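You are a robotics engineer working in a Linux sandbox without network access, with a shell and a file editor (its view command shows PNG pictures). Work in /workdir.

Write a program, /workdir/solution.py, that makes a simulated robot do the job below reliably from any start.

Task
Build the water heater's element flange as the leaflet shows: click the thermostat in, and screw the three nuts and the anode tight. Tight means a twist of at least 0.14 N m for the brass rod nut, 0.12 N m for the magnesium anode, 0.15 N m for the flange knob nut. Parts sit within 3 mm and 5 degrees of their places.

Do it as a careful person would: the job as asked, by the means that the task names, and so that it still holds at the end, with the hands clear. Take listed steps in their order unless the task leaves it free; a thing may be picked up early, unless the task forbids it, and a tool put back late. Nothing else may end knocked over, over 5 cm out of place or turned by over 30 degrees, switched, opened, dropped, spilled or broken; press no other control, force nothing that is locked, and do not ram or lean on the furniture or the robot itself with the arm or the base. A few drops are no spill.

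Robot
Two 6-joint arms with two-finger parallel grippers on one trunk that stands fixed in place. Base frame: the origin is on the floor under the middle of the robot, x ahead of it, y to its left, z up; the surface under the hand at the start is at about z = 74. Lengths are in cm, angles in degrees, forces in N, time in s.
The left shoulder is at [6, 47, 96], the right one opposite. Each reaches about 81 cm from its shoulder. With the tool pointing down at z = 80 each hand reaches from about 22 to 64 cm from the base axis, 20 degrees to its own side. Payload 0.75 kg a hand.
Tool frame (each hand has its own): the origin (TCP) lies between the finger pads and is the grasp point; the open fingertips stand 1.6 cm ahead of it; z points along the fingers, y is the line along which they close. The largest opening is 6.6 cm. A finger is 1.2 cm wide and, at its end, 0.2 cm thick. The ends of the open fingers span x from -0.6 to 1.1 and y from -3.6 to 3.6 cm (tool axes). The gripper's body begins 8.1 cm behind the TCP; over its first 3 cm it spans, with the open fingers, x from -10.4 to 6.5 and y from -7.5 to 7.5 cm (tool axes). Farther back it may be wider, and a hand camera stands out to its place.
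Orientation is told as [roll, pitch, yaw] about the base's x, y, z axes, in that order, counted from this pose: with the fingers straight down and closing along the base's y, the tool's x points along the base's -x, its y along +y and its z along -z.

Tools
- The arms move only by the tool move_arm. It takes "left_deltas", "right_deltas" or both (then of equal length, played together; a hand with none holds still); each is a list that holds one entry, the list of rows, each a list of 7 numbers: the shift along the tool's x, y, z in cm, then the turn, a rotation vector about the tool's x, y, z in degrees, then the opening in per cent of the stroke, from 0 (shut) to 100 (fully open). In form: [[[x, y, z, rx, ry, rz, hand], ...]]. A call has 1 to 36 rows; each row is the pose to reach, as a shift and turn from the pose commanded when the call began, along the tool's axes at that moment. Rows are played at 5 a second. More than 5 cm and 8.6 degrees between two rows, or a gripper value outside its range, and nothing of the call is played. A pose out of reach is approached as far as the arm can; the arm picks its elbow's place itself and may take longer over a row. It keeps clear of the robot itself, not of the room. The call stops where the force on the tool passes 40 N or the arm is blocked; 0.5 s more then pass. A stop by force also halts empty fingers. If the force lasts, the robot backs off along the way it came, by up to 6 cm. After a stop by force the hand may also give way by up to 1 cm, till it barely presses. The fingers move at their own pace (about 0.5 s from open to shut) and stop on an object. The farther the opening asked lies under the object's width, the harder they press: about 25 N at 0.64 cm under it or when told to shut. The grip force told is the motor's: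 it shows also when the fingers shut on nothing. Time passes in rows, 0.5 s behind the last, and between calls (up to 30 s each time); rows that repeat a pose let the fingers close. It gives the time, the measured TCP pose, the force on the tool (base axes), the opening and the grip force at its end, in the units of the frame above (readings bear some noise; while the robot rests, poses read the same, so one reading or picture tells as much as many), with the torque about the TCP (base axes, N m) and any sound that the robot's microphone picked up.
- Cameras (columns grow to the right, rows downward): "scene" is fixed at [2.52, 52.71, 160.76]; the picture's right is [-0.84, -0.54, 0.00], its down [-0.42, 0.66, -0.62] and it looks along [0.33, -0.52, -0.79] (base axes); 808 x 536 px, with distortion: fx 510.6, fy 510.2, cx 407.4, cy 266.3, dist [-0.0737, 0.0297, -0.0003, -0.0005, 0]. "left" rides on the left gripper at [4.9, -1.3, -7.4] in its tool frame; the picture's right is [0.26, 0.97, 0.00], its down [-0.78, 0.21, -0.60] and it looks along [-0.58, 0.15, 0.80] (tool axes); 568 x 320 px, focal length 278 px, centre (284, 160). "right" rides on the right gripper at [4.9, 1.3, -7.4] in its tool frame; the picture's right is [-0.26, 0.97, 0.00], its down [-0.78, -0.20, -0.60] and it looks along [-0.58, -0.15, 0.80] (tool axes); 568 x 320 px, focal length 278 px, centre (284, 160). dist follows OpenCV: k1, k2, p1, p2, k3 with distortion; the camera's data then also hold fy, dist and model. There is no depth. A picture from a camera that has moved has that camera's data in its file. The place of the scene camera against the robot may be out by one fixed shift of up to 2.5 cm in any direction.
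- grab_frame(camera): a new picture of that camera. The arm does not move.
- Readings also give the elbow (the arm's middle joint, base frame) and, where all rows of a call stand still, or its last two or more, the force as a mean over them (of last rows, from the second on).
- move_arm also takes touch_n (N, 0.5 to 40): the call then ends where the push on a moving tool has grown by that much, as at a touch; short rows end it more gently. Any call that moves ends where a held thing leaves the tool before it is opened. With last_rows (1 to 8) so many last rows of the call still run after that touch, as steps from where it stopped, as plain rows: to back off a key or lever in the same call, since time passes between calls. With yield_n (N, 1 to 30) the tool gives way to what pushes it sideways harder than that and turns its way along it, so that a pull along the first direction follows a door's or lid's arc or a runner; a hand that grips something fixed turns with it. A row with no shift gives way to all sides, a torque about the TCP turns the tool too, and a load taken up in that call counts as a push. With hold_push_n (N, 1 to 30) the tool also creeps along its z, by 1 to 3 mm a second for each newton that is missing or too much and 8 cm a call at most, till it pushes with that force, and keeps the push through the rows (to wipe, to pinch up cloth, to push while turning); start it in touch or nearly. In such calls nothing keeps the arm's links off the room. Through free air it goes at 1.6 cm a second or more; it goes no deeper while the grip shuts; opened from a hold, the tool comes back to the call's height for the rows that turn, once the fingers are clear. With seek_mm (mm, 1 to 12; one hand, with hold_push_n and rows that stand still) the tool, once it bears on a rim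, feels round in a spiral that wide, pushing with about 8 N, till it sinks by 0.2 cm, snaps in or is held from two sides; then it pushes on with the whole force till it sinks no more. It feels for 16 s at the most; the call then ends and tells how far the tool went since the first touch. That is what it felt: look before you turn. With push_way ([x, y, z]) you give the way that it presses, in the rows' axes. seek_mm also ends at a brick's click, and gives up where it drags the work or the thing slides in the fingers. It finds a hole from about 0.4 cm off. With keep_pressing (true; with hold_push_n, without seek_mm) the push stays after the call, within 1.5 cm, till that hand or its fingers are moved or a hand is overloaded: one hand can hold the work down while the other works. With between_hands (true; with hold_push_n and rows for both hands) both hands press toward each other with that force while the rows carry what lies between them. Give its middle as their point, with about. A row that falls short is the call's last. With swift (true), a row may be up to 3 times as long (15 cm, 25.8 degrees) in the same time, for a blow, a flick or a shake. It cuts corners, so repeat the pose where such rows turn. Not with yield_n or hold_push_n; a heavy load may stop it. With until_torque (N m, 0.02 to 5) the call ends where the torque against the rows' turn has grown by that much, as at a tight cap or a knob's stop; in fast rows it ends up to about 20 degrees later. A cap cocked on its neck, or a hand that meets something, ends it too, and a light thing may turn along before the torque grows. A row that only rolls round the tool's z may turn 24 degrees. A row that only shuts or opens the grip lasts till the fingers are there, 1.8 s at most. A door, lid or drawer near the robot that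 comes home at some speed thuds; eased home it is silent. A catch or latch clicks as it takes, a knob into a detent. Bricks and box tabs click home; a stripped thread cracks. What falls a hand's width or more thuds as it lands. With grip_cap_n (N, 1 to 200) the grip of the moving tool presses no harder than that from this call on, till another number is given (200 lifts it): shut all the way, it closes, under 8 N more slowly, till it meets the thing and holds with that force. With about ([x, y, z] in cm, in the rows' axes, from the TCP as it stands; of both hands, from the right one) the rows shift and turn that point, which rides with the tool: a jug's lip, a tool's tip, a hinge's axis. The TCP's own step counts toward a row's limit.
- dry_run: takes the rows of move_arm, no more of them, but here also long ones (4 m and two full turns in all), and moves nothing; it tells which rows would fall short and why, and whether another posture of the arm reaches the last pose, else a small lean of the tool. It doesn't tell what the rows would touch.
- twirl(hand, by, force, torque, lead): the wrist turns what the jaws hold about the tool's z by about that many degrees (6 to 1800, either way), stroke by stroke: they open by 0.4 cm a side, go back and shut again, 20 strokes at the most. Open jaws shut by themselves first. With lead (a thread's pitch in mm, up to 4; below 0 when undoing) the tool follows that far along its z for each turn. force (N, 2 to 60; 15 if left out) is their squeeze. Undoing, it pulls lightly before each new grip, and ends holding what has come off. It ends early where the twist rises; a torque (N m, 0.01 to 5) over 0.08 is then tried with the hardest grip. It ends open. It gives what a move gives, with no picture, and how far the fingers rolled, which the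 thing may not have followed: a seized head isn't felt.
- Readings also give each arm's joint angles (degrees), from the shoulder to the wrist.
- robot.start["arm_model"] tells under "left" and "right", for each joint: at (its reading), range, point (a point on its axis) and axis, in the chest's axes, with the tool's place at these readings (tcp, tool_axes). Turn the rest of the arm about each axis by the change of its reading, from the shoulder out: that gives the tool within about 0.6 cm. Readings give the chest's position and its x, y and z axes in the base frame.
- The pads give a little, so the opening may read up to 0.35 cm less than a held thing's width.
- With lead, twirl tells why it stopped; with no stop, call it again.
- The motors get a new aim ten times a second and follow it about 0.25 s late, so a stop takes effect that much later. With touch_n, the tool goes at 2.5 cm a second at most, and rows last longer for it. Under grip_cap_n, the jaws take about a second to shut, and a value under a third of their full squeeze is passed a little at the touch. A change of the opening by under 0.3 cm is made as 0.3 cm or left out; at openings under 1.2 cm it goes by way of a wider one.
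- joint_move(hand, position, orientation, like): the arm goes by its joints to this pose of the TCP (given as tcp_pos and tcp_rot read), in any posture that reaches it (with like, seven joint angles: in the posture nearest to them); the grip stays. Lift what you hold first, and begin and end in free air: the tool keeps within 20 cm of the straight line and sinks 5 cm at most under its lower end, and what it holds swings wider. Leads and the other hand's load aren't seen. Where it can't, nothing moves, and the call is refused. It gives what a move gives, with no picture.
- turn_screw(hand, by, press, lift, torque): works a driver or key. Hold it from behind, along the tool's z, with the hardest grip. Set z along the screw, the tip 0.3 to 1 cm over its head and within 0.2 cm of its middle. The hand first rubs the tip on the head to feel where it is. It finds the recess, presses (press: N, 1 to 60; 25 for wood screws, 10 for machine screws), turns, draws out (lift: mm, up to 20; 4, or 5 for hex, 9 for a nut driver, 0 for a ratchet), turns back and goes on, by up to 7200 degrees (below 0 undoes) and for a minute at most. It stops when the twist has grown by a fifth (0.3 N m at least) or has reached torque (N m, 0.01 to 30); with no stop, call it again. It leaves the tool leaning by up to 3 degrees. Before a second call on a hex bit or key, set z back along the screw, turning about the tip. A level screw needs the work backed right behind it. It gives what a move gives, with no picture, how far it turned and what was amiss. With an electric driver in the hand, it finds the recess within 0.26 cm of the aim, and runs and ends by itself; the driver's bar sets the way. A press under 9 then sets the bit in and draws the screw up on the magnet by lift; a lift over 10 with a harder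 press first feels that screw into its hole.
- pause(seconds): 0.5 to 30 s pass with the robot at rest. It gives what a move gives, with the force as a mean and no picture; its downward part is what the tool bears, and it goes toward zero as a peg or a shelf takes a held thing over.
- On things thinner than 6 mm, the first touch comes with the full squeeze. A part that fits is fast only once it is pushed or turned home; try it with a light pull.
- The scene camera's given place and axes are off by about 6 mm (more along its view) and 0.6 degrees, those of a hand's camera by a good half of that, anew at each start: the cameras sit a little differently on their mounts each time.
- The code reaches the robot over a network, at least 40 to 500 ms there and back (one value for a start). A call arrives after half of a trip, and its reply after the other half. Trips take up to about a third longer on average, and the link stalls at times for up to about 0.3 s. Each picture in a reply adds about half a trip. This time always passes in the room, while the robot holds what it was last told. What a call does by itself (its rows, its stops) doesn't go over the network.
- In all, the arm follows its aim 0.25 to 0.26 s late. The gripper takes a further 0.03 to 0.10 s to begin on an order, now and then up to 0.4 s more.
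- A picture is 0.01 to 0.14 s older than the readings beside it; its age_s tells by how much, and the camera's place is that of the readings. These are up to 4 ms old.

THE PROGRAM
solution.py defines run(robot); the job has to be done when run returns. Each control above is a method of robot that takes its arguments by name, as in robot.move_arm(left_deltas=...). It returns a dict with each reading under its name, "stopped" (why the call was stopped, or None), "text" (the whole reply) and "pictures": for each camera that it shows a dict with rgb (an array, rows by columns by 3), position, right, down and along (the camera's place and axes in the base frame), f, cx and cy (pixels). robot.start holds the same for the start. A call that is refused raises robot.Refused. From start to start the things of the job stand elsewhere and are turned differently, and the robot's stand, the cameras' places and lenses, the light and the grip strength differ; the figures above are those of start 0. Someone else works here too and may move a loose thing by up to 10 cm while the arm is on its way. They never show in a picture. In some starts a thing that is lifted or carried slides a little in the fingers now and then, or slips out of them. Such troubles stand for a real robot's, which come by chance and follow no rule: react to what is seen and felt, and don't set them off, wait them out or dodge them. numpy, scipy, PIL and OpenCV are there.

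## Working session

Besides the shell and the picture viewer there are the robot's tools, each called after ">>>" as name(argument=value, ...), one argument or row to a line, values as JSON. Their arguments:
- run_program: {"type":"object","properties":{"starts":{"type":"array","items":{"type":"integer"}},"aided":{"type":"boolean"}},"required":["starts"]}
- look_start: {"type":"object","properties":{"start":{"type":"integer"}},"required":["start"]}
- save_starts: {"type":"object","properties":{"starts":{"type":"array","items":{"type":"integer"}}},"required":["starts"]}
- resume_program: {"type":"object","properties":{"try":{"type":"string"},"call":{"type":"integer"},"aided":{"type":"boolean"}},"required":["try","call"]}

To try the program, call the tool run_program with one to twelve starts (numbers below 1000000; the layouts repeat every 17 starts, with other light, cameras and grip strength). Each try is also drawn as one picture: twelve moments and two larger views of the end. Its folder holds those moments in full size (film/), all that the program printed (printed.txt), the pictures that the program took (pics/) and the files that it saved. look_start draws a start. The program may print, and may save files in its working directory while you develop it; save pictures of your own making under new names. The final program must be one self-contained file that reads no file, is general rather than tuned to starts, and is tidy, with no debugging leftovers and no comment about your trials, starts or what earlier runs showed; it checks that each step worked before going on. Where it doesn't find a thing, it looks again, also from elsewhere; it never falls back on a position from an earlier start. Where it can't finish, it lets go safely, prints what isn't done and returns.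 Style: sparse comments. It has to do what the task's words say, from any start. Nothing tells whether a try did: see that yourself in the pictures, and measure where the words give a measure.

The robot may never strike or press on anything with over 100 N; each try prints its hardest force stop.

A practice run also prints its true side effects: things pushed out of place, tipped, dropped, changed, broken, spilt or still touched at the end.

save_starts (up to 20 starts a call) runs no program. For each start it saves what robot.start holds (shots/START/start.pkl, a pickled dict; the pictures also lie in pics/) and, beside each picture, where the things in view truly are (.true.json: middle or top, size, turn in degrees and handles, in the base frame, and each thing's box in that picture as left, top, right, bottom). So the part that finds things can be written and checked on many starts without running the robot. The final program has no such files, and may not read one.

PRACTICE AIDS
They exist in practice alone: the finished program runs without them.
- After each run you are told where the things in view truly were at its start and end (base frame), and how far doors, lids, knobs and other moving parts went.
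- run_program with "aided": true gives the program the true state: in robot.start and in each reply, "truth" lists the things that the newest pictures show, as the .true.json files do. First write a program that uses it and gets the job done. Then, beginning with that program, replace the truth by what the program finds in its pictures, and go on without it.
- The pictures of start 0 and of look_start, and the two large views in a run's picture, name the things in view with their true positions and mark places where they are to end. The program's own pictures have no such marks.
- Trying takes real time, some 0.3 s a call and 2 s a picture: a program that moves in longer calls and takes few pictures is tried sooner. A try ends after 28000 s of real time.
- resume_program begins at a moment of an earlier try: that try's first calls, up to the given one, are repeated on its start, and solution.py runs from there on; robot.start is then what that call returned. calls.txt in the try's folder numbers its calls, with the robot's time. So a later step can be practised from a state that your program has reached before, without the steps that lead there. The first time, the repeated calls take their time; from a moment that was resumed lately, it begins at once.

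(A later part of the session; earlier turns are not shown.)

```bash
cd /workdir; cat src/30_parts.py src/40_cell.py
```

```text
# ---------------------------------------------------------------- the parts

# The frame of the work has its origin under the middle of the carrier, on the board.
BOARD_HEIGHT, TABLE = 74.9, -0.9
ROD, SOCKET, BOSS, STUDS = vec(0, 1.2), vec(-3.4, -2.0), vec(1.2, -3.1), (vec(0, 7), vec(0, -7))
PEDESTAL_TOP, ROD_TOP, SHOULDER_TOP, STUD_TOP, BLOCK_HEIGHT = 3.6, 17.8, 3.5, 5.4, 2.6


def post(x, y, r, z0, z1, ring=0.0):
    return (x, y, 0, 0, ring, r, z0, z1)


def slab(x0, x1, y0, y1, z0, z1):
    return ((x0 + x1) / 2, (y0 + y1) / 2, (x1 - x0) / 2, (y1 - y0) / 2, 0, 0, z0, z1)


def bulk_gap(bulk, balls):
    """Distance of each ball from the nearest of some posts, rings and slabs."""
    d = np.abs(balls[:, None, :2] - bulk[:, :2]) - bulk[:, 2:4]
    a = np.linalg.norm(np.maximum(d, 0), axis=-1) + np.minimum(d.max(-1), 0)
    a = np.where(bulk[:, 4] > 0, np.abs(a - bulk[:, 4]), a) - bulk[:, 5]
    b = np.maximum(bulk[:, 6] - balls[:, 2:3], balls[:, 2:3] - bulk[:, 7])
    return (np.hypot(np.maximum(a, 0), np.maximum(b, 0)) + np.minimum(np.maximum(a, b), 0)).min(1) - balls[:, 3]


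FACE = "top bottom side face"
# For each kind: the solids whose edges show, and the bulk that takes up room.
SHAPES = {
    "carrier": ([Solid(0, 0, 0, 0.76, (6, 9), "dark"), Solid(*ROD, 1, 3.4, 2.41, "light", FACE),
                 Solid(*ROD, 3.6, 17.6, 0.276, "any", "top side"),
                 *[Solid(*s, 1, 3.5, 0.8, "any", "side", 6) for s in STUDS],
                 *[Solid(*s, 3.5, 5.2, 0.27, "any", "top side") for s in STUDS],
                 Solid(*SOCKET, 1, 1.48, (1.3, 1.59), "light", "top face"),
                 Solid(*SOCKET, 1, 1.48, (0.99, 1.3), "dark", "top", hole=True)],
                [slab(-6, 6, -9, 9, 0, 1), post(*ROD, 2.45, 1, PEDESTAL_TOP), post(*ROD, 0.3, 1, ROD_TOP),
                 post(*SOCKET, 2, 1, 1.5), *[post(*s, 0.8, 1, 3.5) for s in STUDS],
                 *[post(*s, 0.3, 1, STUD_TOP) for s in STUDS]]),
    "block": ([Solid(0, 0, 0.1, 2.45, 2.3), Solid(0, 0, 0, BLOCK_HEIGHT, 0.4, "dark", "top bottom", hole=True)],
              [post(0, 0, 2.3, 0, BLOCK_HEIGHT)]),
    "nut": ([Solid(0, 0, 0.25, 1.33, 1.17, "brass"), Solid(0, 0, 0, 1.4, 0.31, "dark", "top bottom", hole=True)],
            [post(0, 0, 1.25, 0, 1.4)]),
    "knob": ([Solid(0, 0, 0.3, 2.3, 1.22, "red"), Solid(0, 0, 0, 2.4, 0.42, "dark", "top", hole=True)],
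             [post(0, 0, 1.3, 0, 2.4)]),
    "thermostat": ([Solid(0, 0, 0, 2.15, (0.98, 1.28), "red"), Solid(0, 0, 2.2, 12.4, 0.24, "red", "top side")],
                   [slab(-1, 1, -1.3, 1.3, 0, 2.2), post(0, 0, 0.25, 2.2, 12.5)]),
    "tray": ([Solid(0, 0, 0, 0.63, (1.74, 2.03), "any", FACE)], [slab(-1.75, 1.75, -2.05, 2.05, 0, 0.65)]),
    "flange": ([Solid(0, 0, 0.05, 0.25, 8.17, "blue"), Solid(0, 0, 0.3, 1.18, 4.53, "any", "top face"),
                Solid(*ROD, 1.2, 15.3, 2.64, "any", "top side"), Solid(*SOCKET, 1.2, 10.8, 0.54, "any", "side"),
                Solid(*BOSS, 1.2, 2.3, 0.815, "light", "top face", 6), Solid(*BOSS, 1.2, 2.3, 0.41, "dark", "top", hole=True),
                *[Solid(*s, 0, 0.25, 0.45, "any", "top", hole=True) for s in STUDS]],
               [post(0, 0, 8.15, 0, 0.25), post(0, 0, 4.6, 0, 1.2), post(*ROD, 2.65, 0, 15.6), post(*SOCKET, 0.55, 0, 11.4),
                post(*BOSS, 0.82, 0, 2.3)]),
    "gasket": ([Solid(0, 0, 0, 1.2, 5.58, "dark")], [post(0, 0, 0.47, 0, 1.2, ring=5.13)]),
    "anode": ([Solid(0, 0, 1.5, 18.4, 1.05)], [post(0, 0, 1.05, 0, 18.5)]),
    "cup": ([Solid(0, 0, 0, 4.4, 2.39, "red")], [post(0, 0, 0.6, 0, 4.5, ring=1.8)]),
}


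class Part(Node):
    def __init__(self, kind, pose):
        solids, bulk = SHAPES[kind]
        super().__init__(pose, solids=solids)
        self.kind, self.bulk = kind, np.array(bulk, float)
        self.seated = self.datum = False
        self.height = self.bulk[:, 7].max()
        self.radius = (np.linalg.norm(np.abs(self.bulk[:, :2]) + self.bulk[:, 2:4], axis=1) + self.bulk[:, 4:6].sum(1)).max()

    def put(self, pose, sigma=None, parent=None):
        """Sets the pose and how far a fit may move it; without sigma it is fixed."""
        self.parent = parent
        self.local = self.prior = self.local_of(pose)
        self.info = None if sigma is None else np.diag(np.asarray(sigma, float) ** -2)

    @property
    def middle(self):
        return self.pose([0, 0, self.height / 2])

    def gap(self, balls):
        gaps = np.full(len(balls), 9.0)
        near = np.linalg.norm(balls[:, :3] - self.middle, axis=1) < np.hypot(self.radius, self.height / 2) + 4 + balls[:, 3]
        gaps[near] = bulk_gap(self.bulk, np.c_[self.pose.inv(balls[near, :3]), balls[near, 3]])
        return gaps

    def balls(self):
        """Points on its skin, as balls in its own frame."""
        balls = []
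        for x, y, hx, hy, ring, r, z0, z1 in self.bulk:
            reach = np.hypot(hx, hy) + ring + r
            a = np.linspace(0, 2 * np.pi, int(6 + 3 * reach), endpoint=False)
            for z in np.linspace(z0, z1, int(2 + (z1 - z0) / 3)):
                balls.append(np.c_[x + reach * np.cos(a), y + reach * np.sin(a), 0 * a + z, 0 * a])
        return np.concatenate(balls)


# ---------------------------------------------------------------- the work cell

REST = vec(-10, -40, 135, 0, 80, 0)
CLEAR_SIGHT = vec(-0.69, -0.12, 0.71)  # from the right camera, just past the fingertips


def moved(balls, pose):
    return np.c_[pose(balls[:, :3]), balls[:, 3]]


class Cell:
    """Both arms and all that stands round them: moves clear of things and looks at them."""

    def __init__(self, robot):
        self.robot, self.arms = robot, [Arm(robot, side) for side in SIDES]
        self.carrier = Part("carrier", Pose())
        self.carrier.seated = self.carrier.datum = True
        self.parts = [self.carrier]
        self.random = np.random.default_rng(0)
        for arm in self.arms:
            fit_mount(arm, [robot.start["pictures"][arm.side]])
        self.set_origin(Pose([48, 0, BOARD_HEIGHT]))

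    def set_origin(self, origin):
        for arm in self.arms:
            arm.base = origin
            arm.calibrate(arm.errors)
        front = origin.inv([0, 0, 0])[0]
        board, table = slab(-21, 15, -45, 45, -9, 0), slab(-30, 60, -80, 80, -9, TABLE)
        platform = slab(front - 40, front + 17.7, -70, 70, 2.5, 8.5)
        leaflet = [slab(17.5 + 0.3 * z, 40, -32, 32, z, z + 6) for z in range(-1, 26, 6)]
        walls = [slab(-60, 60, 66, 80, -9, 90), slab(-60, 60, -80, -66, -9, 90)]
        self.ground, self.room = np.array([board, table]), np.array([board, table, platform, *leaflet, *walls])

    def other(self, arm):
        return self.arms[arm is self.arms[0]]

    def arm_balls(self, arm, q, hand):
        _, elbow, wrist, tool = arm.links(q + arm.errors[:6])
        limbs = np.r_[np.linspace(elbow / 3, elbow, 4), np.linspace(elbow, wrist, 8)[1:]]
        return moved(np.r_[moved(hand, tool), np.c_[limbs, np.full(len(limbs), 3.6)]], arm.stand)

    def gaps(self, arm, path, opening=None, ignore=(), loaded=True):
        """For each joint position, the distance of each ball of the arm (and its load) from the things."""
        hand = hand_balls(arm.grip if opening is None else opening, arm.sign)
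        if loaded and arm.held:
            hand = np.r_[moved(arm.held.balls(), arm.held.local), hand]
        balls = np.concatenate([self.arm_balls(arm, q, hand) for q in path])
        gaps = bulk_gap(self.room, balls)
        for part in self.parts:
            if part is not arm.held and part not in ignore:
                gaps = np.minimum(gaps, part.gap(balls))
        return gaps.reshape(len(path), -1)

    def apart(self, arm, path, theirs=None):
        """For each joint position, the distance from the other arm at all of its positions."""
        other = self.other(arm)
        hand, their_hand = hand_balls(FULL_OPENING, arm.sign)[::2], hand_balls(FULL_OPENING, other.sign)[::2]
        mine = np.concatenate([self.arm_balls(arm, q, hand) for q in path])
        theirs = np.concatenate([self.arm_balls(other, q, their_hand) for q in theirs or [other.aim]])
        return ((cdist(mine[:, :3], theirs[:, :3]) - theirs[:, 3]).min(1) - mine[:, 3]).reshape(len(path), -1).min(1) - 2

    def leg_gap(self, arm, a, b):
        """The least gap on the way from a to b, beyond the gap that its ends allow."""
        n = int(np.abs(b - a).max() / 2.2) + 3
        path = np.linspace(a, b, n)
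        gaps = np.c_[self.gaps(arm, path), self.apart(arm, path)]
        ends = np.minimum(gaps[0] + 0.3 * np.arange(n)[:, None], gaps[-1] + 0.3 * np.arange(n)[::-1, None])
        return (gaps - np.minimum(0.8 * ends - 0.1, 2.0)).min()

    def route(self, arm, goal):
        """Corners of a way to a joint position, over or round whatever is there."""
        def detours(q):
            tool = arm.tool_at(q)
            poses = [tool.shifted(h * UP - back * tool.R[:, 2]) for h, back in ((5, 0), (2, 6), (12, 0), (12, 7), (22, 2), (24, 9))]
            found = [np.clip(arm.solve(pose), JOINT_LOW, JOINT_HIGH) for pose in poses]
            return [q] + [v for v in found if np.abs(v - q).max() < 75 and self.gaps(arm, [v]).min() > 1.5]

        if self.leg_gap(arm, arm.aim, goal) >= 0:
            return [goal]
        outs = [v for v in detours(arm.aim) if self.leg_gap(arm, arm.aim, v) >= 0]
        ins = [v for v in detours(goal) if self.leg_gap(arm, v, goal) >= 0]
        middles = [[], *[[v] for v in (REST, (REST + goal) / 2 - [0, 15, 0, 0, 0, 0], REST + [35, 0, -20, 0, 10, 0])]]
        routes = [[arm.aim, a, *m, b, goal] for a in outs for b in ins for m in middles[:1 if arm.held else 4]]
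        routes.sort(key=lambda r: np.linalg.norm(np.diff(r, axis=0) * [1, 1, 1, 0.3, 0.3, 0.2], axis=1).sum())
        for route in routes:
            if all(self.leg_gap(arm, a, b) >= 0 for a, b in zip(route[1:-2], route[2:-1])):
                return [q for a, b in zip(route[:-2], route[1:-1]) if np.abs(b - a).max() > 0.01 for q in (b, b)] + [goal]

    def make_way(self, arm, path):
        other = self.other(arm)
        if not other.held and self.apart(arm, path).min() < 1.5:
            self.travel(other, REST)

    def travel(self, arm, goal, grip=None):
        other = self.other(arm)
        if goal is not REST:
            self.make_way(arm, [goal])
        route = self.route(arm, goal)
        if route is None and goal is not REST and not other.held:
            self.travel(other, REST)
            route = self.route(arm, goal)
        if route is None:
            raise Trouble(f"no free way for the {arm.side} arm")
        if np.abs(goal - arm.aim).max() > 0.01:
            arm.play(route, pace=2.5 if arm.held else 3.5)
        if grip not in (None, arm.grip):
            arm.squeeze(grip)

    def view_pose(self, arm, point, heading, tilt, distance):
        R = tool_turn(heading, tilt)
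        return Pose(point - R @ (unit(CLEAR_SIGHT * [1, arm.sign, 1]) * distance + arm.eye.p), R)

    def hand_node(self, arm):
        return Node(arm.tool, screens=hand_screens(arm.opening))

    def snap(self, arm):
        """A picture with its camera placed by the arm's model."""
        picture = self.robot.grab_frame(camera=arm.side)["pictures"][arm.side]
        arm.q = arm.angles((camera_pose(picture) @ arm.told_mount.inv).shifted(-arm.shoulder))
        view = View(picture, Node(arm.tool @ arm.eye))
        view.arm, view.q, view.opening = arm, arm.q, arm.opening
        view.others = [self.hand_node(self.other(arm))]
        view.hand = Node(arm.eye.inv, parent=view.node, screens=hand_screens(arm.opening))
        return view

    def screens(self, view, things):
        return [part for part in self.parts if part not in things] + [view.hand] + view.others

    def camera_model(self, view):
        """Pose of the view's camera by the arm's model, and its change with each of the arm's errors."""
        arm, errors = view.arm, view.arm.errors
        poses = []
        for step in np.r_[np.eye(18) * 0.01, np.zeros((1, 18))]:
            arm.calibrate(errors + step)
            poses.append(arm.tool_at(view.q) @ arm.eye)
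        return poses[-1], np.array([poses[-1].step_to(pose) / 0.01 for pose in poses[:-1]]).T

    def learn_from(self, view, reach=0):
        """Fits the camera to the seated parts and takes the result into the arm's model."""
        arm, (pose, J) = view.arm, self.camera_model(view)
        spread = J @ arm.doubt @ J.T + np.diag(vec(0.035, 0.035, 0.035, 0.1, 0.1, 0.1) ** 2)
        node, things = view.node, [part for part in self.parts if part.datum]
        screens = self.screens(view, things)
        node.local, node.prior, node.info = pose, pose, np.linalg.inv(spread)
        if reach:
            swing_camera(view, things, screens, reach, (-4, 0, 4))
        edges = refine([view], things, screens, (10, 8, 6, 4, 3, 2) if reach else (5, 3, 2, 2))[0]
        hits, share = edges.support(*things)
        miss = pose.step_to(node.pose)
        locked = hits > 20 and share > 0.55 and miss @ node.info @ miss < 60
        if locked:
            gain = arm.doubt @ J.T @ node.info
            arm.doubt = arm.doubt - gain @ (spread - node.cov) @ gain.T
            arm.calibrate(arm.errors + gain @ miss)
        else:
            node.local = pose
        node.info = None
        view.score = hits, share, miss
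        return locked

    def look(self, arm):
        view = self.snap(arm)
        self.learn_from(view)
        view.screens = [view.hand] + view.others
        return view

    def fit(self, part, views, sigma, reaches=(10, 7, 5, 3, 2)):
        """Moves the part onto its outline in the views; gives count and share of the edges found."""
        part.put(part.pose, sigma, part.parent)
        found = refine(views, [part], [other for other in self.parts if other is not part], reaches)
        part.put(part.pose, None, part.parent)
        hits = sum(edges.support(part)[0] for edges in found)
        self.found = found
        return hits, hits / max(1, sum(len(edges.pixels) for edges in found))

    def in_sight(self, arm, q, points, ignore=()):
        """The share of the points that the arm's camera would see from q."""
        eye, hidden = (arm.tool_at(q) @ arm.eye).p, np.zeros(len(points), bool)
        for node in [part for part in self.parts if part not in ignore] + [self.hand_node(self.other(arm))]:
            back = node.pose.inv
            hidden |= np.any([crossed(planes, back(eye), back(points)) for planes in node.screens], 0)
        return 1 - hidden.mean()

    def find_view(self, arm, part, point, heading, tilt, distance, theirs=None):
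        """Joint position nearest to the wished view from which the point of the part shows."""
        wishes = itertools.product((0, 12, -12, 25, -25, 40, -40, 60, -60), (0, 8, -8, 16, -16, 25, -25, 35), (0, 2.5, 5, 9, 14))
        marks = point + np.r_[np.eye(3), -np.eye(3)] * 0.6
        for dh, dt, dd in sorted(wishes, key=lambda w: abs(w[0]) / 12 + abs(w[1]) / 12 + w[2] / 2.5):
            q = arm.solve(self.view_pose(arm, point, heading + dh, tilt + dt, distance + dd))
            if (arm.slack(q) > 0 and self.gaps(arm, [q], FULL_OPENING).min() > 1.5
                    and (not theirs or self.apart(arm, [q], theirs)[0] > 1.6) and self.in_sight(arm, q, marks, [part]) > 0.6):
                return q
        raise Trouble(f"the {arm.side} camera cannot get a view of the {part.kind}")
```

```bash
cd /workdir; cat src/50_grasp.py src/60_steps.py
```

```text
# ---------------------------------------------------------------- choosing grips

PAD = vec(0.3, 0, 1.0)  # the spot of the finger that is set on a part
HEADINGS = range(-180, 180, 10)
# For each kind: its width, the heights to hold it at and the tilts of the tool, the best first.
HOLDS = {"thermostat": (2.6, [1.8], (36, 30, 43, 50, 56)), "block": (4.6, [1.35], (42, 35, 48, 53, 26, 15, 5)),
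         "nut": (2.45, [1.15], (40, 32, 48, 55, 22, 10)), "knob": (2.55, [1.7, 2.2], (42, 34, 50, 57, 24, 10)),
         "flange": (5.3, [13.6], (52, 60, 44, 36)), "gasket": (0.95, [1.35], (42, 48, 53, 35, 25)),
         "anode": (2.1, [17.2], (40, 48, 32, 56, 24))}
KEYED = ("thermostat", "flange")


class Grip:
    """A way to hold a part: the tool's pose in the part's frame, and the part's width there."""

    def __init__(self, heading, tilt, spot, width, cost):
        R = tool_turn(heading, tilt)
        self.pose = Pose(spot - R @ PAD, R)
        self.heading, self.tilt, self.width, self.cost = heading, tilt, width, cost
        self.opening = min(FULL_OPENING, width + (1.1 if width < 1.5 else 1.5))


def grips(part):
    """Families of grips that differ in their heading alone."""
    width, heights, tilts = HOLDS[part.kind]
    axis, asides = ROD if part.kind == "flange" else vec(0, 0), (5.12, -5.12) if part.kind == "gasket" else (0,)
    for (i, height), (j, tilt), aside in itertools.product(enumerate(heights), enumerate(tilts), asides):
        headings, widths = ((0, 90, 180, -90), (2.6, 2, 2.6, 2)) if part.kind == "thermostat" else (HEADINGS, [width] * 36)
        yield [Grip(h, tilt, rot_z(h) @ [0, aside, height] + [*axis, 0], w, 0.06 * i + 0.03 * j) for h, w in zip(headings, widths)]


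def backed(tool):
    return tool.shifted(0.8 * UP - 3.5 * tool.R[:, 2])


def roominess(cell, arm, part, poses, opening):
    """About 1 where the hand has room and reach to spare at all the poses, below 0 where it has none."""
    path = np.array([arm.solve(pose) for pose in poses])
    slack = arm.slack(path)
    if slack < 0 or np.abs(np.diff(path, axis=0)).max(initial=0) > 60:
        return -1.0
    gaps = cell.gaps(arm, path, opening, [part], loaded=False)
    hand = hand_balls(opening, arm.sign)
    wanted = np.full(gaps.shape[1], 1.5)
    wanted[:len(hand)] = np.clip(0.15 + 0.11 * (np.linalg.norm(hand[:, :3] - [0, 0, 1.7], axis=1) - opening / 2), 0.25, 1.2)
    return min((gaps / wanted).min() * 1.3 - 0.3, 0.5 + slack / 30, 1.0) - np.abs(path[0, 3::2]).sum() / 1500


def ratings(cell, arm, part, pose, family, rise):
    """How well each grip serves to lift the part from a pose or to lower it there."""
    scores = []
    for grip in family:
        tool = pose @ grip.pose
        poses = [backed(tool), tool, tool.shifted(rise / 2 * UP), tool.shifted(rise * UP)]
        scores.append(roominess(cell, arm, part, poses, grip.opening) - grip.cost)
    return np.array(scores)


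class Plan:
    """The best arm and grip to take a part from one pose and lower it by rise to another."""

    def __init__(self, cell, part, start, goal, rise):
        self.score, self.part = -1.0, part
        for arm, family in itertools.product(cell.arms, grips(part)):
            if 1 - family[0].cost <= self.score:
                continue
            takes = ratings(cell, arm, part, start, family, lift_of(part))
            if takes.max() <= self.score:
                continue
            puts = ratings(cell, arm, part, goal, family, rise)
            i = j = np.minimum(takes, puts).argmax()
            if part.kind not in KEYED:
                i, j = takes.argmax(), puts.argmax()
            if min(takes[i], puts[j]) > self.score:
                self.score, self.arm, self.grip = min(takes[i], puts[j]), arm, family[i]
                self.goal = goal @ Pose(R=rot_z(family[j].heading - family[i].heading))


def lift_of(part):
    return 6.5 if part.kind == "anode" else 3.0


# ---------------------------------------------------------------- handling parts

def pick(cell, plan):
    arm, part, grip = plan.arm, plan.part, plan.grip
    cell.travel(arm, arm.solve(backed(part.pose @ grip.pose)), grip=grip.opening)
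    note("pre", cell.fit(part, [cell.look(arm)], [0.3, 0.3, 0.05, 0.5, 0.5, 1]), part)
    pose = part.pose @ grip.pose
    arm.glide(pose.shifted(0.9 * UP), pace=1.2)
    arm.come_down(pose)
    note("arrive", pose.step_to(arm.tool))
    arm.squeeze(0, 200)
    note("shut", arm.opening, pose.step_to(arm.tool))
    if abs(arm.opening + 0.1 - grip.width) > 0.4:
        arm.squeeze(grip.opening)
        arm.glide(backed(pose), pace=1)
        raise Trouble(f"the grip missed the {part.kind}")
    part.put(part.pose.shifted(pose.R[:, 1] * (pose.R[:, 1] @ (arm.tool.p - pose.p))), None, arm)
    arm.held = part
    arm.glide(arm.tool.shifted(lift_of(part) * UP), pace=0.8, free=False)
    note("held", cell.fit(part, [cell.look(arm)], [0.2, 0.2, 0.2, 1, 1, 1]), part)


def release(plan):
    arm, part = plan.arm, plan.part
    part.put(part.pose)
    arm.held = None
    arm.relax()
    arm.squeeze(plan.grip.opening)
    arm.glide(backed(arm.tool), pace=0.8, free=False)


def line_up(cell, plan, above, mark, distance=15):
    """Holds the part at a pose, checked by its own camera and by the other hand's from the side."""
    arm, part, watcher = plan.arm, plan.part, cell.other(plan.arm)
    path = [arm.solve(pose @ part.local.inv) for pose in (above.shifted(1.5 * UP), plan.goal, plan.goal.toward(above, 0.5))]
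    cell.make_way(arm, path)
    cell.travel(arm, path[0])
    heading = bearing(arm.tool.R[:, 2]) + watcher.sign * 90
    cell.travel(watcher, cell.find_view(watcher, part, above(mark), heading, 25, distance, path), grip=FULL_OPENING)
    for _ in range(3):
        arm.settle(above @ part.local.inv, 0.1, part.local.p, tries=2)
        before = part.pose
        found = cell.fit(part, [cell.look(a) for a in cell.arms], [0.25, 0.25, 0.25, 2, 2, 2])
        note("align", found, part, before.step_to(part.pose), above.step_to(part.pose))
        if np.linalg.norm((part.pose.p - above.p)[:2]) < 0.16 and np.abs(above.step_to(part.pose)[3:]).max() < 1.5:
            break
    return watcher


def recheck(cell, plan, tag="check"):
    found = cell.fit(plan.part, [cell.look(a) for a in cell.arms], [0.25, 0.25, 0.25, 2, 2, 2])
    note(tag, found, plan.part, plan.goal.step_to(plan.part.pose))


def thread_on(cell, plan, entry, force, mark=(0, 0, 0.8), distance=15, depth=0.3):
    """Lowers the part onto the rod, stud or hole that it meets at the height entry, feeling for the fit."""
    arm, part = plan.arm, plan.part
    above = plan.goal.shifted((entry + 0.7 - plan.goal.p[2]) * UP)
    for _ in range(4):
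        line_up(cell, plan, above, mark, distance)
        arm.press(force, seek_mm=3)
        note("seek", plan.goal.step_to(part.pose), arm.reply["text"].split("\n")[-4:])
        recheck(cell, plan)
        if part.pose.p[2] < entry - depth:
            return
        arm.glide(above.shifted(UP) @ part.local.inv, pace=0.6, free=False)
    raise Trouble(f"the {part.kind} does not go on")


def lower(cell, plan):
    arm, part = plan.arm, plan.part
    if part.pose.p[2] > plan.goal.p[2] + 1.2:
        arm.glide(plan.goal.shifted(0.8 * UP) @ part.local.inv, pace=0.8, free=False)
    for _ in range(3):
        if part.pose.p[2] > plan.goal.p[2] + 0.12:
            arm.press(4, rows=8)
            note("lower", plan.goal.step_to(part.pose))


def planned(cell, part, goal, entry):
    plan = Plan(cell, part, part.pose, goal, entry + 2 - goal.p[2])
    note("plan", part.kind, round(plan.score, 2), plan.arm.side, plan.grip.heading, plan.grip.tilt, plan.goal.yaw + plan.grip.heading)
    if plan.score < 0.1:
        raise Trouble(f"no grip for the {part.kind}")
    pick(cell, plan)
    return plan


def seat(part, pose):
    part.put(pose)
    part.seated = True


def click_thermostat(cell, part):
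    plan = planned(cell, part, Pose([*SOCKET, 1.0]), 1.5)
    thread_on(cell, plan, 1.5, 20)
    release(plan)
    seat(part, plan.goal)


def stack_block(cell, part, level):
    plan = planned(cell, part, Pose([*ROD, PEDESTAL_TOP + level * BLOCK_HEIGHT]), ROD_TOP)
    thread_on(cell, plan, ROD_TOP, 6)
    lower(cell, plan)
    release(plan)
    seat(part, plan.goal)


class Strokes:
    """The arm and grips with the longest free swing round a part on its thread."""

    def __init__(self, cell, part, seat):
        self.cell, self.part, self.axis, best = cell, part, seat.p, 0
        for arm, family in itertools.product(cell.arms, grips(part)):
            run = []
            for grip in family:
                poses = [Pose(p) @ grip.pose for p in (seat.p, np.r_[seat.p[:2], part.pose.p[2]])]
                run = run + [grip] if roominess(cell, arm, part, poses, grip.opening) > 0.35 else []
                if min(len(run), 14) - 8 * grip.cost > best:
                    best, self.arm, self.grips = min(len(run), 14) - 8 * grip.cost, arm, run[-14:][::-1]
        if best < 2:
            raise Trouble(f"no room to turn the {part.kind}")
        self.swing = self.grips[0].heading - self.grips[-1].heading

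    def pose(self, turned):
        return Pose(np.r_[self.axis[:2], self.part.pose.p[2]], rot_z(-turned)) @ self.grips[0].pose

    def path(self, start, end, step=7.5):
        n = int(np.ceil(abs(end - start) / step))
        return [self.arm.solve(self.pose(a)) for a in np.linspace(start, end, n + 1)]

    def begin(self):
        arm, pose = self.arm, self.pose(0)
        self.cell.make_way(arm, self.path(0, self.swing, 20))
        self.cell.travel(arm, arm.solve(backed(pose)), grip=self.grips[0].opening)
        arm.glide(pose.shifted(0.6 * UP), pace=1.2)
        arm.come_down(pose)
```

```bash
cd /workdir; cat x_tools.py x_all.py x_survey.py off.py t4.py devl.py lay.py mont.py
```

```text
import pickle,time
np.set_printoptions(precision=2,suppress=True,linewidth=220)
KIND={'ceramic element block':'block','sheathed flange':'flange','flange gasket':'gasket','stem thermostat':'thermostat','brass rod nut':'nut','flange knob nut':'knob','magnesium anode':'anode','element carrier':'carrier'}
class Spy:
    # records truth and pictures
    def __init__(s,robot): s.r=robot; s.start=robot.start; s.Refused=robot.Refused; s.truth=robot.start.get('truth',[]); s.n=0; s.t=0; s.last=None; s.log=[]
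    def __getattr__(s,k):
        f=getattr(s.r,k)
        def g(**kw):
            r=f(**kw); s.n+=1; s.last=r; s.t=r.get('t',s.t)
            s.log.append((s.n,k,kw,{a:b for a,b in r.items() if a not in ('pictures',)}))
            if k=='grab_frame': s.pic=r['pictures'][kw['camera']]; s.truth=r.get('truth',[])
            return r
        return g
def all_truth(robot):
    T=[]
    for t in robot.start['truth']+robot.grab_frame(camera='scene')['truth']:
        if not any(t['name']==u['name'] and np.linalg.norm(np.array(t['centre'])-u['centre'])<1 for u in T): T.append(t)
    return T
def truth_parts(cell,T):
    b=[t for t in T if 'board' in t['name']][0]; C=vec(b['centre'][0]+3,b['centre'][1],74.9); cell.C=C; cell.set_origin(Pose(C))
    for t in T:
        k=KIND.get(t['name'])
        if k and k!='carrier':
            p=Part(k,Pose()); p.put(Pose(vec(*t['centre'])-C-[0,0,p.height/2],rot_z(t['yaw']+90))); cell.parts.append(p)
            if k in ('thermostat','anode'): cell.parts.append(Part('tray' if k=='thermostat' else 'cup',Pose(p.pose.p*[1,1,0])))
def pack(view,robot,**k):
    pic=dict(robot.pic); pic['rgb']=cv2.imencode('.png',pic['rgb'])[1]
    return dict(side=view.arm.side,q=view.q,opening=view.opening,pic=pic,cam=(view.node.pose.p,view.node.pose.R),truth=robot.truth,other=(view.others[0].pose.p,view.others[0].pose.R),eye=(view.arm.eye.p,view.arm.eye.R),**k)
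def start_up(robot):
    cell=Cell(robot); G.update(robot=robot,cell=cell); truth_parts(cell,all_truth(robot))
    for arm in cell.arms: arm.glide(arm.tool.shifted(UP*max(0.1,30-arm.tool.p[2])))
    for arm in cell.arms: cell.travel(arm,REST)
    for arm in cell.arms:
        s=arm.sign
        for pt,h,tl,d in [(vec(0,0,3),s*45,5,36),(vec(0,0,5),s*5,20,30),(vec(0,0,6),s*90,15,30),(vec(0,0,8),s*45,45,22),(vec(0,0,3),s*30,20,20),(vec(-6,0,0),s*140,0,32)]:
            q=arm.solve(cell.view_pose(arm,pt,h,tl,d))
            if arm.slack(q)<0 or cell.gaps(arm,[q]).min()<2: continue
            cell.travel(arm,q); cell.learn_from(cell.snap(arm),40 if arm.doubt[6,6]>0.5 else 10)
        cell.travel(arm,REST)
    return cell
def tr(robot,cell,part):
    c=[t for t in robot.truth if KIND.get(t['name'])==part.kind]
    if not c: return 'unseen'
    t=min(c,key=lambda t:np.linalg.norm(vec(*t['centre'])-cell.C-part.middle))
    return 'err %s yaw %.1f/%s lean %.1f/%s'%(part.middle-(vec(*t['centre'])-cell.C),part.pose.yaw,t['yaw']+90,part.pose.lean,t['tilt'])
SHOTS=[]
def keep(cell,tag):
    for e in cell.found:
        im=cv2.resize(e.view.rgb[:,:,::-1],None,fx=2,fy=2,interpolation=cv2.INTER_CUBIC)
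        for u,o,s in zip(e.pixels,e.offset,e.strength):
            q=(u+0.5)*2-0.5; cv2.circle(im,(int(q[0]*16),int(q[1]*16)),14,(0,255,0) if abs(o)<1.1 and s>0.3 else (255,0,255),-1,cv2.LINE_AA,4)
        im=np.ascontiguousarray(im[::-1,::-1]); cv2.putText(im,tag,(260,24),0,0.8,(0,255,255),2); cv2.imwrite('o%03d_%s.jpg'%(len(SHOTS),tag),im); SHOTS.append(tag)
def state(arm): return '%s F%s M%s %s'%(arm.opening,arm.reply[arm.side+'_ft_force'],arm.reply[arm.side+'_moment'],[l for l in arm.reply['text'].split('\n') if 'sound' in l.lower() or 'heard' in l.lower()])

import io,base64,traceback
def checkpoint(robot,name,*objs):
    class P(pickle.Pickler):
        def persistent_id(s,o):
            if o is robot: return 'robot'
            if isinstance(o,type) and o.__module__==__name__: return o.__name__
            if isinstance(o,dict) and 'pictures' in o and 'text' in o: return 'reply'
    for o in objs:
        if hasattr(o,'found'): o.found=[]
    with open('ck_%s.pkl'%name,'wb') as f: P(f).dump((robot.n,objs))
    print('CHECKPOINT',name,'call',robot.n)
def restore(robot):
    class U(pickle.Unpickler):
        def persistent_load(s,k): return robot if k=='robot' else robot.start if k=='reply' else globals()[k]
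    robot.n,objs=U(io.BytesIO(base64.b64decode(STATE))).load()
    G.update(robot=robot,cell=objs[0])
    for p in objs[0].parts:
        f=Part(p.kind,Pose()); p.solids,p.screens,p.bulk,p.height,p.radius=f.solids,f.screens,f.bulk,f.height,f.radius
    return objs
def run(robot):
    robot=Spy(robot)
    try: main(robot)
    except Exception: print(traceback.format_exc()[-1200:])
    pickle.dump(robot.log,open('log.pkl','wb'))
def said(arm): return ' | '.join(l for l in arm.reply['text'].split('\n') if l.strip() and 'joints allow' not in l and not l.startswith(('left_','right_','chest','t:')))[:400]
def kind(cell,k): return [p for p in cell.parts if p.kind==k]

def truth_of(robot,cell,part):
    c=[t for t in robot.truth if KIND.get(t['name'])==part.kind]
    if not c: return 'unseen'
    t=min(c,key=lambda t:np.linalg.norm(vec(*t['centre'])-cell.C-part.middle))
    return 'T %s yaw %s tilt %s'%(vec(*t['centre'])-cell.C-[0,0,part.height/2],t['yaw'],t['tilt'])

G={}
def note(tag,*a):
    robot,cell=G['robot'],G['cell']; out=[]
    for v in a:
        if isinstance(v,Part):
            out.append(tr(robot,cell,v)); keep(cell,tag)
        elif isinstance(v,tuple): out.append('(%s)'%' '.join('%.2f'%x for x in v))
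        elif isinstance(v,float): out.append('%.2f'%v)
        else: out.append(str(v))
    print('%4d %s'%(robot.t,tag),*out)
def stroke(robot,cell,S,cap,look=False,**opt):
    arm,part=S.arm,S.part; t=robot.t
    m0=S.pose(0).step_to(arm.tool)
    if cap!=arm.grip_cap: arm.grip_cap=opt['grip_cap_n']=cap
    try: arm.play(S.path(0,S.swing),pace=4,grip=0,free=False,**opt); stop=''
    except Trouble as e: stop=str(e)[20:120]
    a=S.grips[0].heading-bearing(arm.tool.R[:,2]); m=S.pose(a).step_to(arm.tool); st=state(arm); gf=arm.reply[arm.side+'_grasp_force']; h=arm.heard
    arm.play(S.path(a,0),pace=4,grip=S.grips[0].opening)
    part.put(part.pose.shifted(-UP*0.1*a/360))
    T=''
    if look: robot.grab_frame(camera=arm.side); T=truth_of(robot,cell,part)
    print('%.1fs'%(robot.t-t),m0[:3],'a %.0f'%a,m,gf,st,h,'back %.2f'%arm.twist,'z %.2f'%part.pose.p[2],T,stop)
def main(robot):
    cell,=restore(robot)
    click_thermostat(cell,kind(cell,'thermostat')[0])
    for n,b in enumerate(sorted(kind(cell,'block'),key=lambda p:-p.pose.p[1])):
        stack_block(cell,b,n); checkpoint(robot,'b%d'%n,cell)
    nut=kind(cell,'nut')[0]
    plan=planned(cell,nut,Pose([*ROD,17.3]),ROD_TOP); thread_on(cell,plan,ROD_TOP,6); release(plan); nut.put(plan.goal)
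    checkpoint(robot,'nut',cell)
    S=Strokes(cell,nut,Pose([*ROD,16.6])); print(S.arm.side,S.grips[0].heading,S.swing,S.grips[0].tilt); S.begin()
    k=0
    while nut.pose.p[2]>16.75:
        stroke(robot,cell,S,8,k%4==0); k+=1
    checkpoint(robot,'nut_low',cell,S)
def main(robot):
    t0=time.time(); cell=Cell(robot); G.update(robot=robot,cell=cell); T=all_truth(robot); truth_parts(cell,T); log=[]; scenes=[]
    def scene():
        r=robot.grab_frame(camera='scene'); pic=dict(r['pictures']['scene']); pic['rgb']=cv2.imencode('.png',pic['rgb'])[1]
        scenes.append(dict(pic=pic,q=[a.q for a in cell.arms],truth=r['truth']))
    for arm in cell.arms: arm.glide(arm.tool.shifted(UP*max(0.1,30-arm.tool.p[2])))
    for arm in cell.arms: cell.travel(arm,REST)
    scene(); T=T+[t for t in robot.truth if not any(t['name']==u['name'] and np.linalg.norm(np.array(t['centre'])-u['centre'])<1 for u in T)]
    cell.parts=cell.parts[:1]; truth_parts(cell,T)
    for arm in cell.arms:
        s=arm.sign
        for pt,h,tl,d in [(vec(0,0,3),45,5,36),(vec(0,0,5),5,20,30),(vec(0,0,8),45,45,22),(vec(0,0,6),90,15,30),(vec(-8,0,0),135,-5,34),(vec(-15,-22*s,0),100,-15,40),(vec(0,-26*s,0),20,-12,40)]:
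            q=arm.solve(cell.view_pose(arm,pt,s*h,tl,d))
            if arm.slack(q)<0 or cell.gaps(arm,[q]).min()<2: print('skip',arm.side,pt,q); continue
            cell.travel(arm,q); v=cell.snap(arm); ok=cell.learn_from(v,40 if arm.doubt[6,6]>0.5 else 10); log.append(pack(v,robot,ok=ok)); print(int(ok),end='')
        cell.travel(arm,REST)
    pickle.dump(dict(views=log,scenes=scenes,C=cell.C,T=T,errors=[a.errors for a in cell.arms],mount=[(a.mount.p,a.mount.R) for a in cell.arms]),open('survey.pkl','wb'))
    print(' sim',robot.t,'real',t0%10000,time.time()%10000)
from devl import *
import lay,sys,time
class Fake:
    class Refused(Exception): pass
    def __init__(s,st): s.start=pickle.load(open(f'/workdir/shots/{st}/start.pkl','rb')); s.t=0; s.truth=[]
def cell_of(st):
    r=Fake(st); cell=Cell(r); truth_parts(cell,lay.layout(st))
    for a in cell.arms: a.aim=a.q=REST
    return cell
def why(cell,arm,part,tool,opening):
    q=arm.solve(tool); hand=hand_balls(opening,arm.sign); balls=cell.arm_balls(arm,q,hand); out=[]
    for name,g in [('room',bulk_gap(cell.room,balls))]+[(p.kind,p.gap(balls)) for p in cell.parts if p is not part]:
        if g.min()<1.2: k=g.argmin(); out.append((name,round(g.min(),2),hand[k,:3].round(1).tolist() if k<len(hand) else 'arm'))
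    return q.round(0),round(arm.slack(q)),out
from off import *
def goals(cell):
    yield kind(cell,'thermostat')[0],Pose([*SOCKET,1.0]),1.5,None
    for n,b in enumerate(sorted(kind(cell,'block'),key=lambda p:-p.pose.p[1])): yield b,Pose([*ROD,3.6+2.6*n]),ROD_TOP,None
    yield kind(cell,'nut')[0],Pose([*ROD,17.3]),ROD_TOP,Pose([*ROD,16.6])
    yield kind(cell,'flange')[0],Pose([0,0,3.5]),18,None
    yield kind(cell,'gasket')[0],Pose([0,0,4.45]),19.1,Pose([0,0,3.75])
    for k,s in zip(sorted(kind(cell,'knob'),key=lambda p:-p.pose.p[1]),STUDS): yield k,Pose([*s,4.8]),5.4,Pose([*s,3.75])
    yield kind(cell,'anode')[0],Pose([*BOSS,5.3]),5.8,None
for st in map(int,sys.argv[1:]):
    cell=cell_of(st); t=time.time(); out=f'{st} {cell.C[:2]}'
    for part,goal,entry,final in goals(cell):
        p=Plan(cell,part,part.pose,goal,entry+2-goal.p[2])
        out+=' | %s %.2f'%(part.kind[:2],p.score)+(' %s t%d h%d'%(p.arm.side[0],p.grip.tilt,wrap(p.goal.yaw+p.grip.heading)) if p.score>-1 else '')
        part.put(final or goal)
    print(out,'%.0fs'%(time.time()-t))
import dev,glob,os; from dev import *; dev.G=globals(); load(*[os.path.basename(f)[:-3] for f in sorted(glob.glob('/workdir/src/*.py'))]); exec(open('/workdir/x_tools.py').read())
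def unpack(e,sigma=None):
    pic=dict(e['pic']); pic['rgb']=cv2.imdecode(pic['rgb'],1); v=View(pic,Node(Pose(*e['cam']),sigma))
    v.others=[Node(Pose(*e['other']),screens=hand_screens(e.get('other_opening',6.6)))]; v.e=e; v.opening=e['opening']
    if 'eye' in e: v.hand=Node(Pose(*e['eye']).inv,parent=v.node,screens=hand_screens(e['opening']))
    return v
import json,glob,numpy as np,pickle
def layout(st):
    T=[]
    for f in sorted(glob.glob(f'/workdir/shots/{st}/pics/*.true.json')):
        for t in json.load(open(f))['things']:
            if not any(t['name']==u['name'] and t['centre']==u['centre'] for u in T): T.append(t)
    return T
KIND={'ceramic element block':'block','sheathed flange':'flange','flange gasket':'gasket','stem thermostat':'thermostat','brass rod nut':'nut','flange knob nut':'knob','magnesium anode':'anode','element carrier':'carrier'}
if __name__=='__main__':
  for st in range(17):
    T=layout(st); b=[t for t in T if 'board' in t['name']][0]; C=np.array(b['centre'])+[3,0,0]; s=f'{st} C{C[:2]}'
    for k in ('block','nut','knob','gasket','flange'):
        s+=' '+k[0].upper()+''.join('(%.0f,%.0f%s)'%(*(np.array(t['centre'])-C)[:2],',%d'%t['yaw'] if k=='flange' else ' T%d'%t['tilt'] if t['tilt']>1 else ' low' if t['foot_top_z'][0]<74.8 else '') for t in T if KIND.get(t['name'])==k)
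    print(s,[ (t['name'],(np.array(t['centre'])-C).round(0).tolist(),t['size'],t['yaw']) for t in T if t['name'] not in KIND and 'board' not in t['name']])
import sys,cv2,numpy as np
# mont.py out cols scale flip files...
out,cols,sc,flip=sys.argv[1],int(sys.argv[2]),float(sys.argv[3]),int(sys.argv[4])
ims=[]
for f in sys.argv[5:]:
    im=cv2.imread(f)
    if flip: im=im[::-1,::-1]
    im=cv2.resize(im,None,fx=sc,fy=sc,interpolation=cv2.INTER_CUBIC if sc>1 else cv2.INTER_AREA)
    cv2.putText(im,f.split('/')[-1][:-4],(4,14),0,0.5,(0,255,0),1); ims.append(im)
h=max(i.shape[0] for i in ims); w=max(i.shape[1] for i in ims)
ims=[cv2.copyMakeBorder(i,0,h-i.shape[0],0,w-i.shape[1],0) for i in ims]
while len(ims)%cols: ims.append(ims[0]*0)
cv2.imwrite(out,np.vstack([np.hstack(ims[i:i+cols]) for i in range(0,len(ims),cols)]))
```

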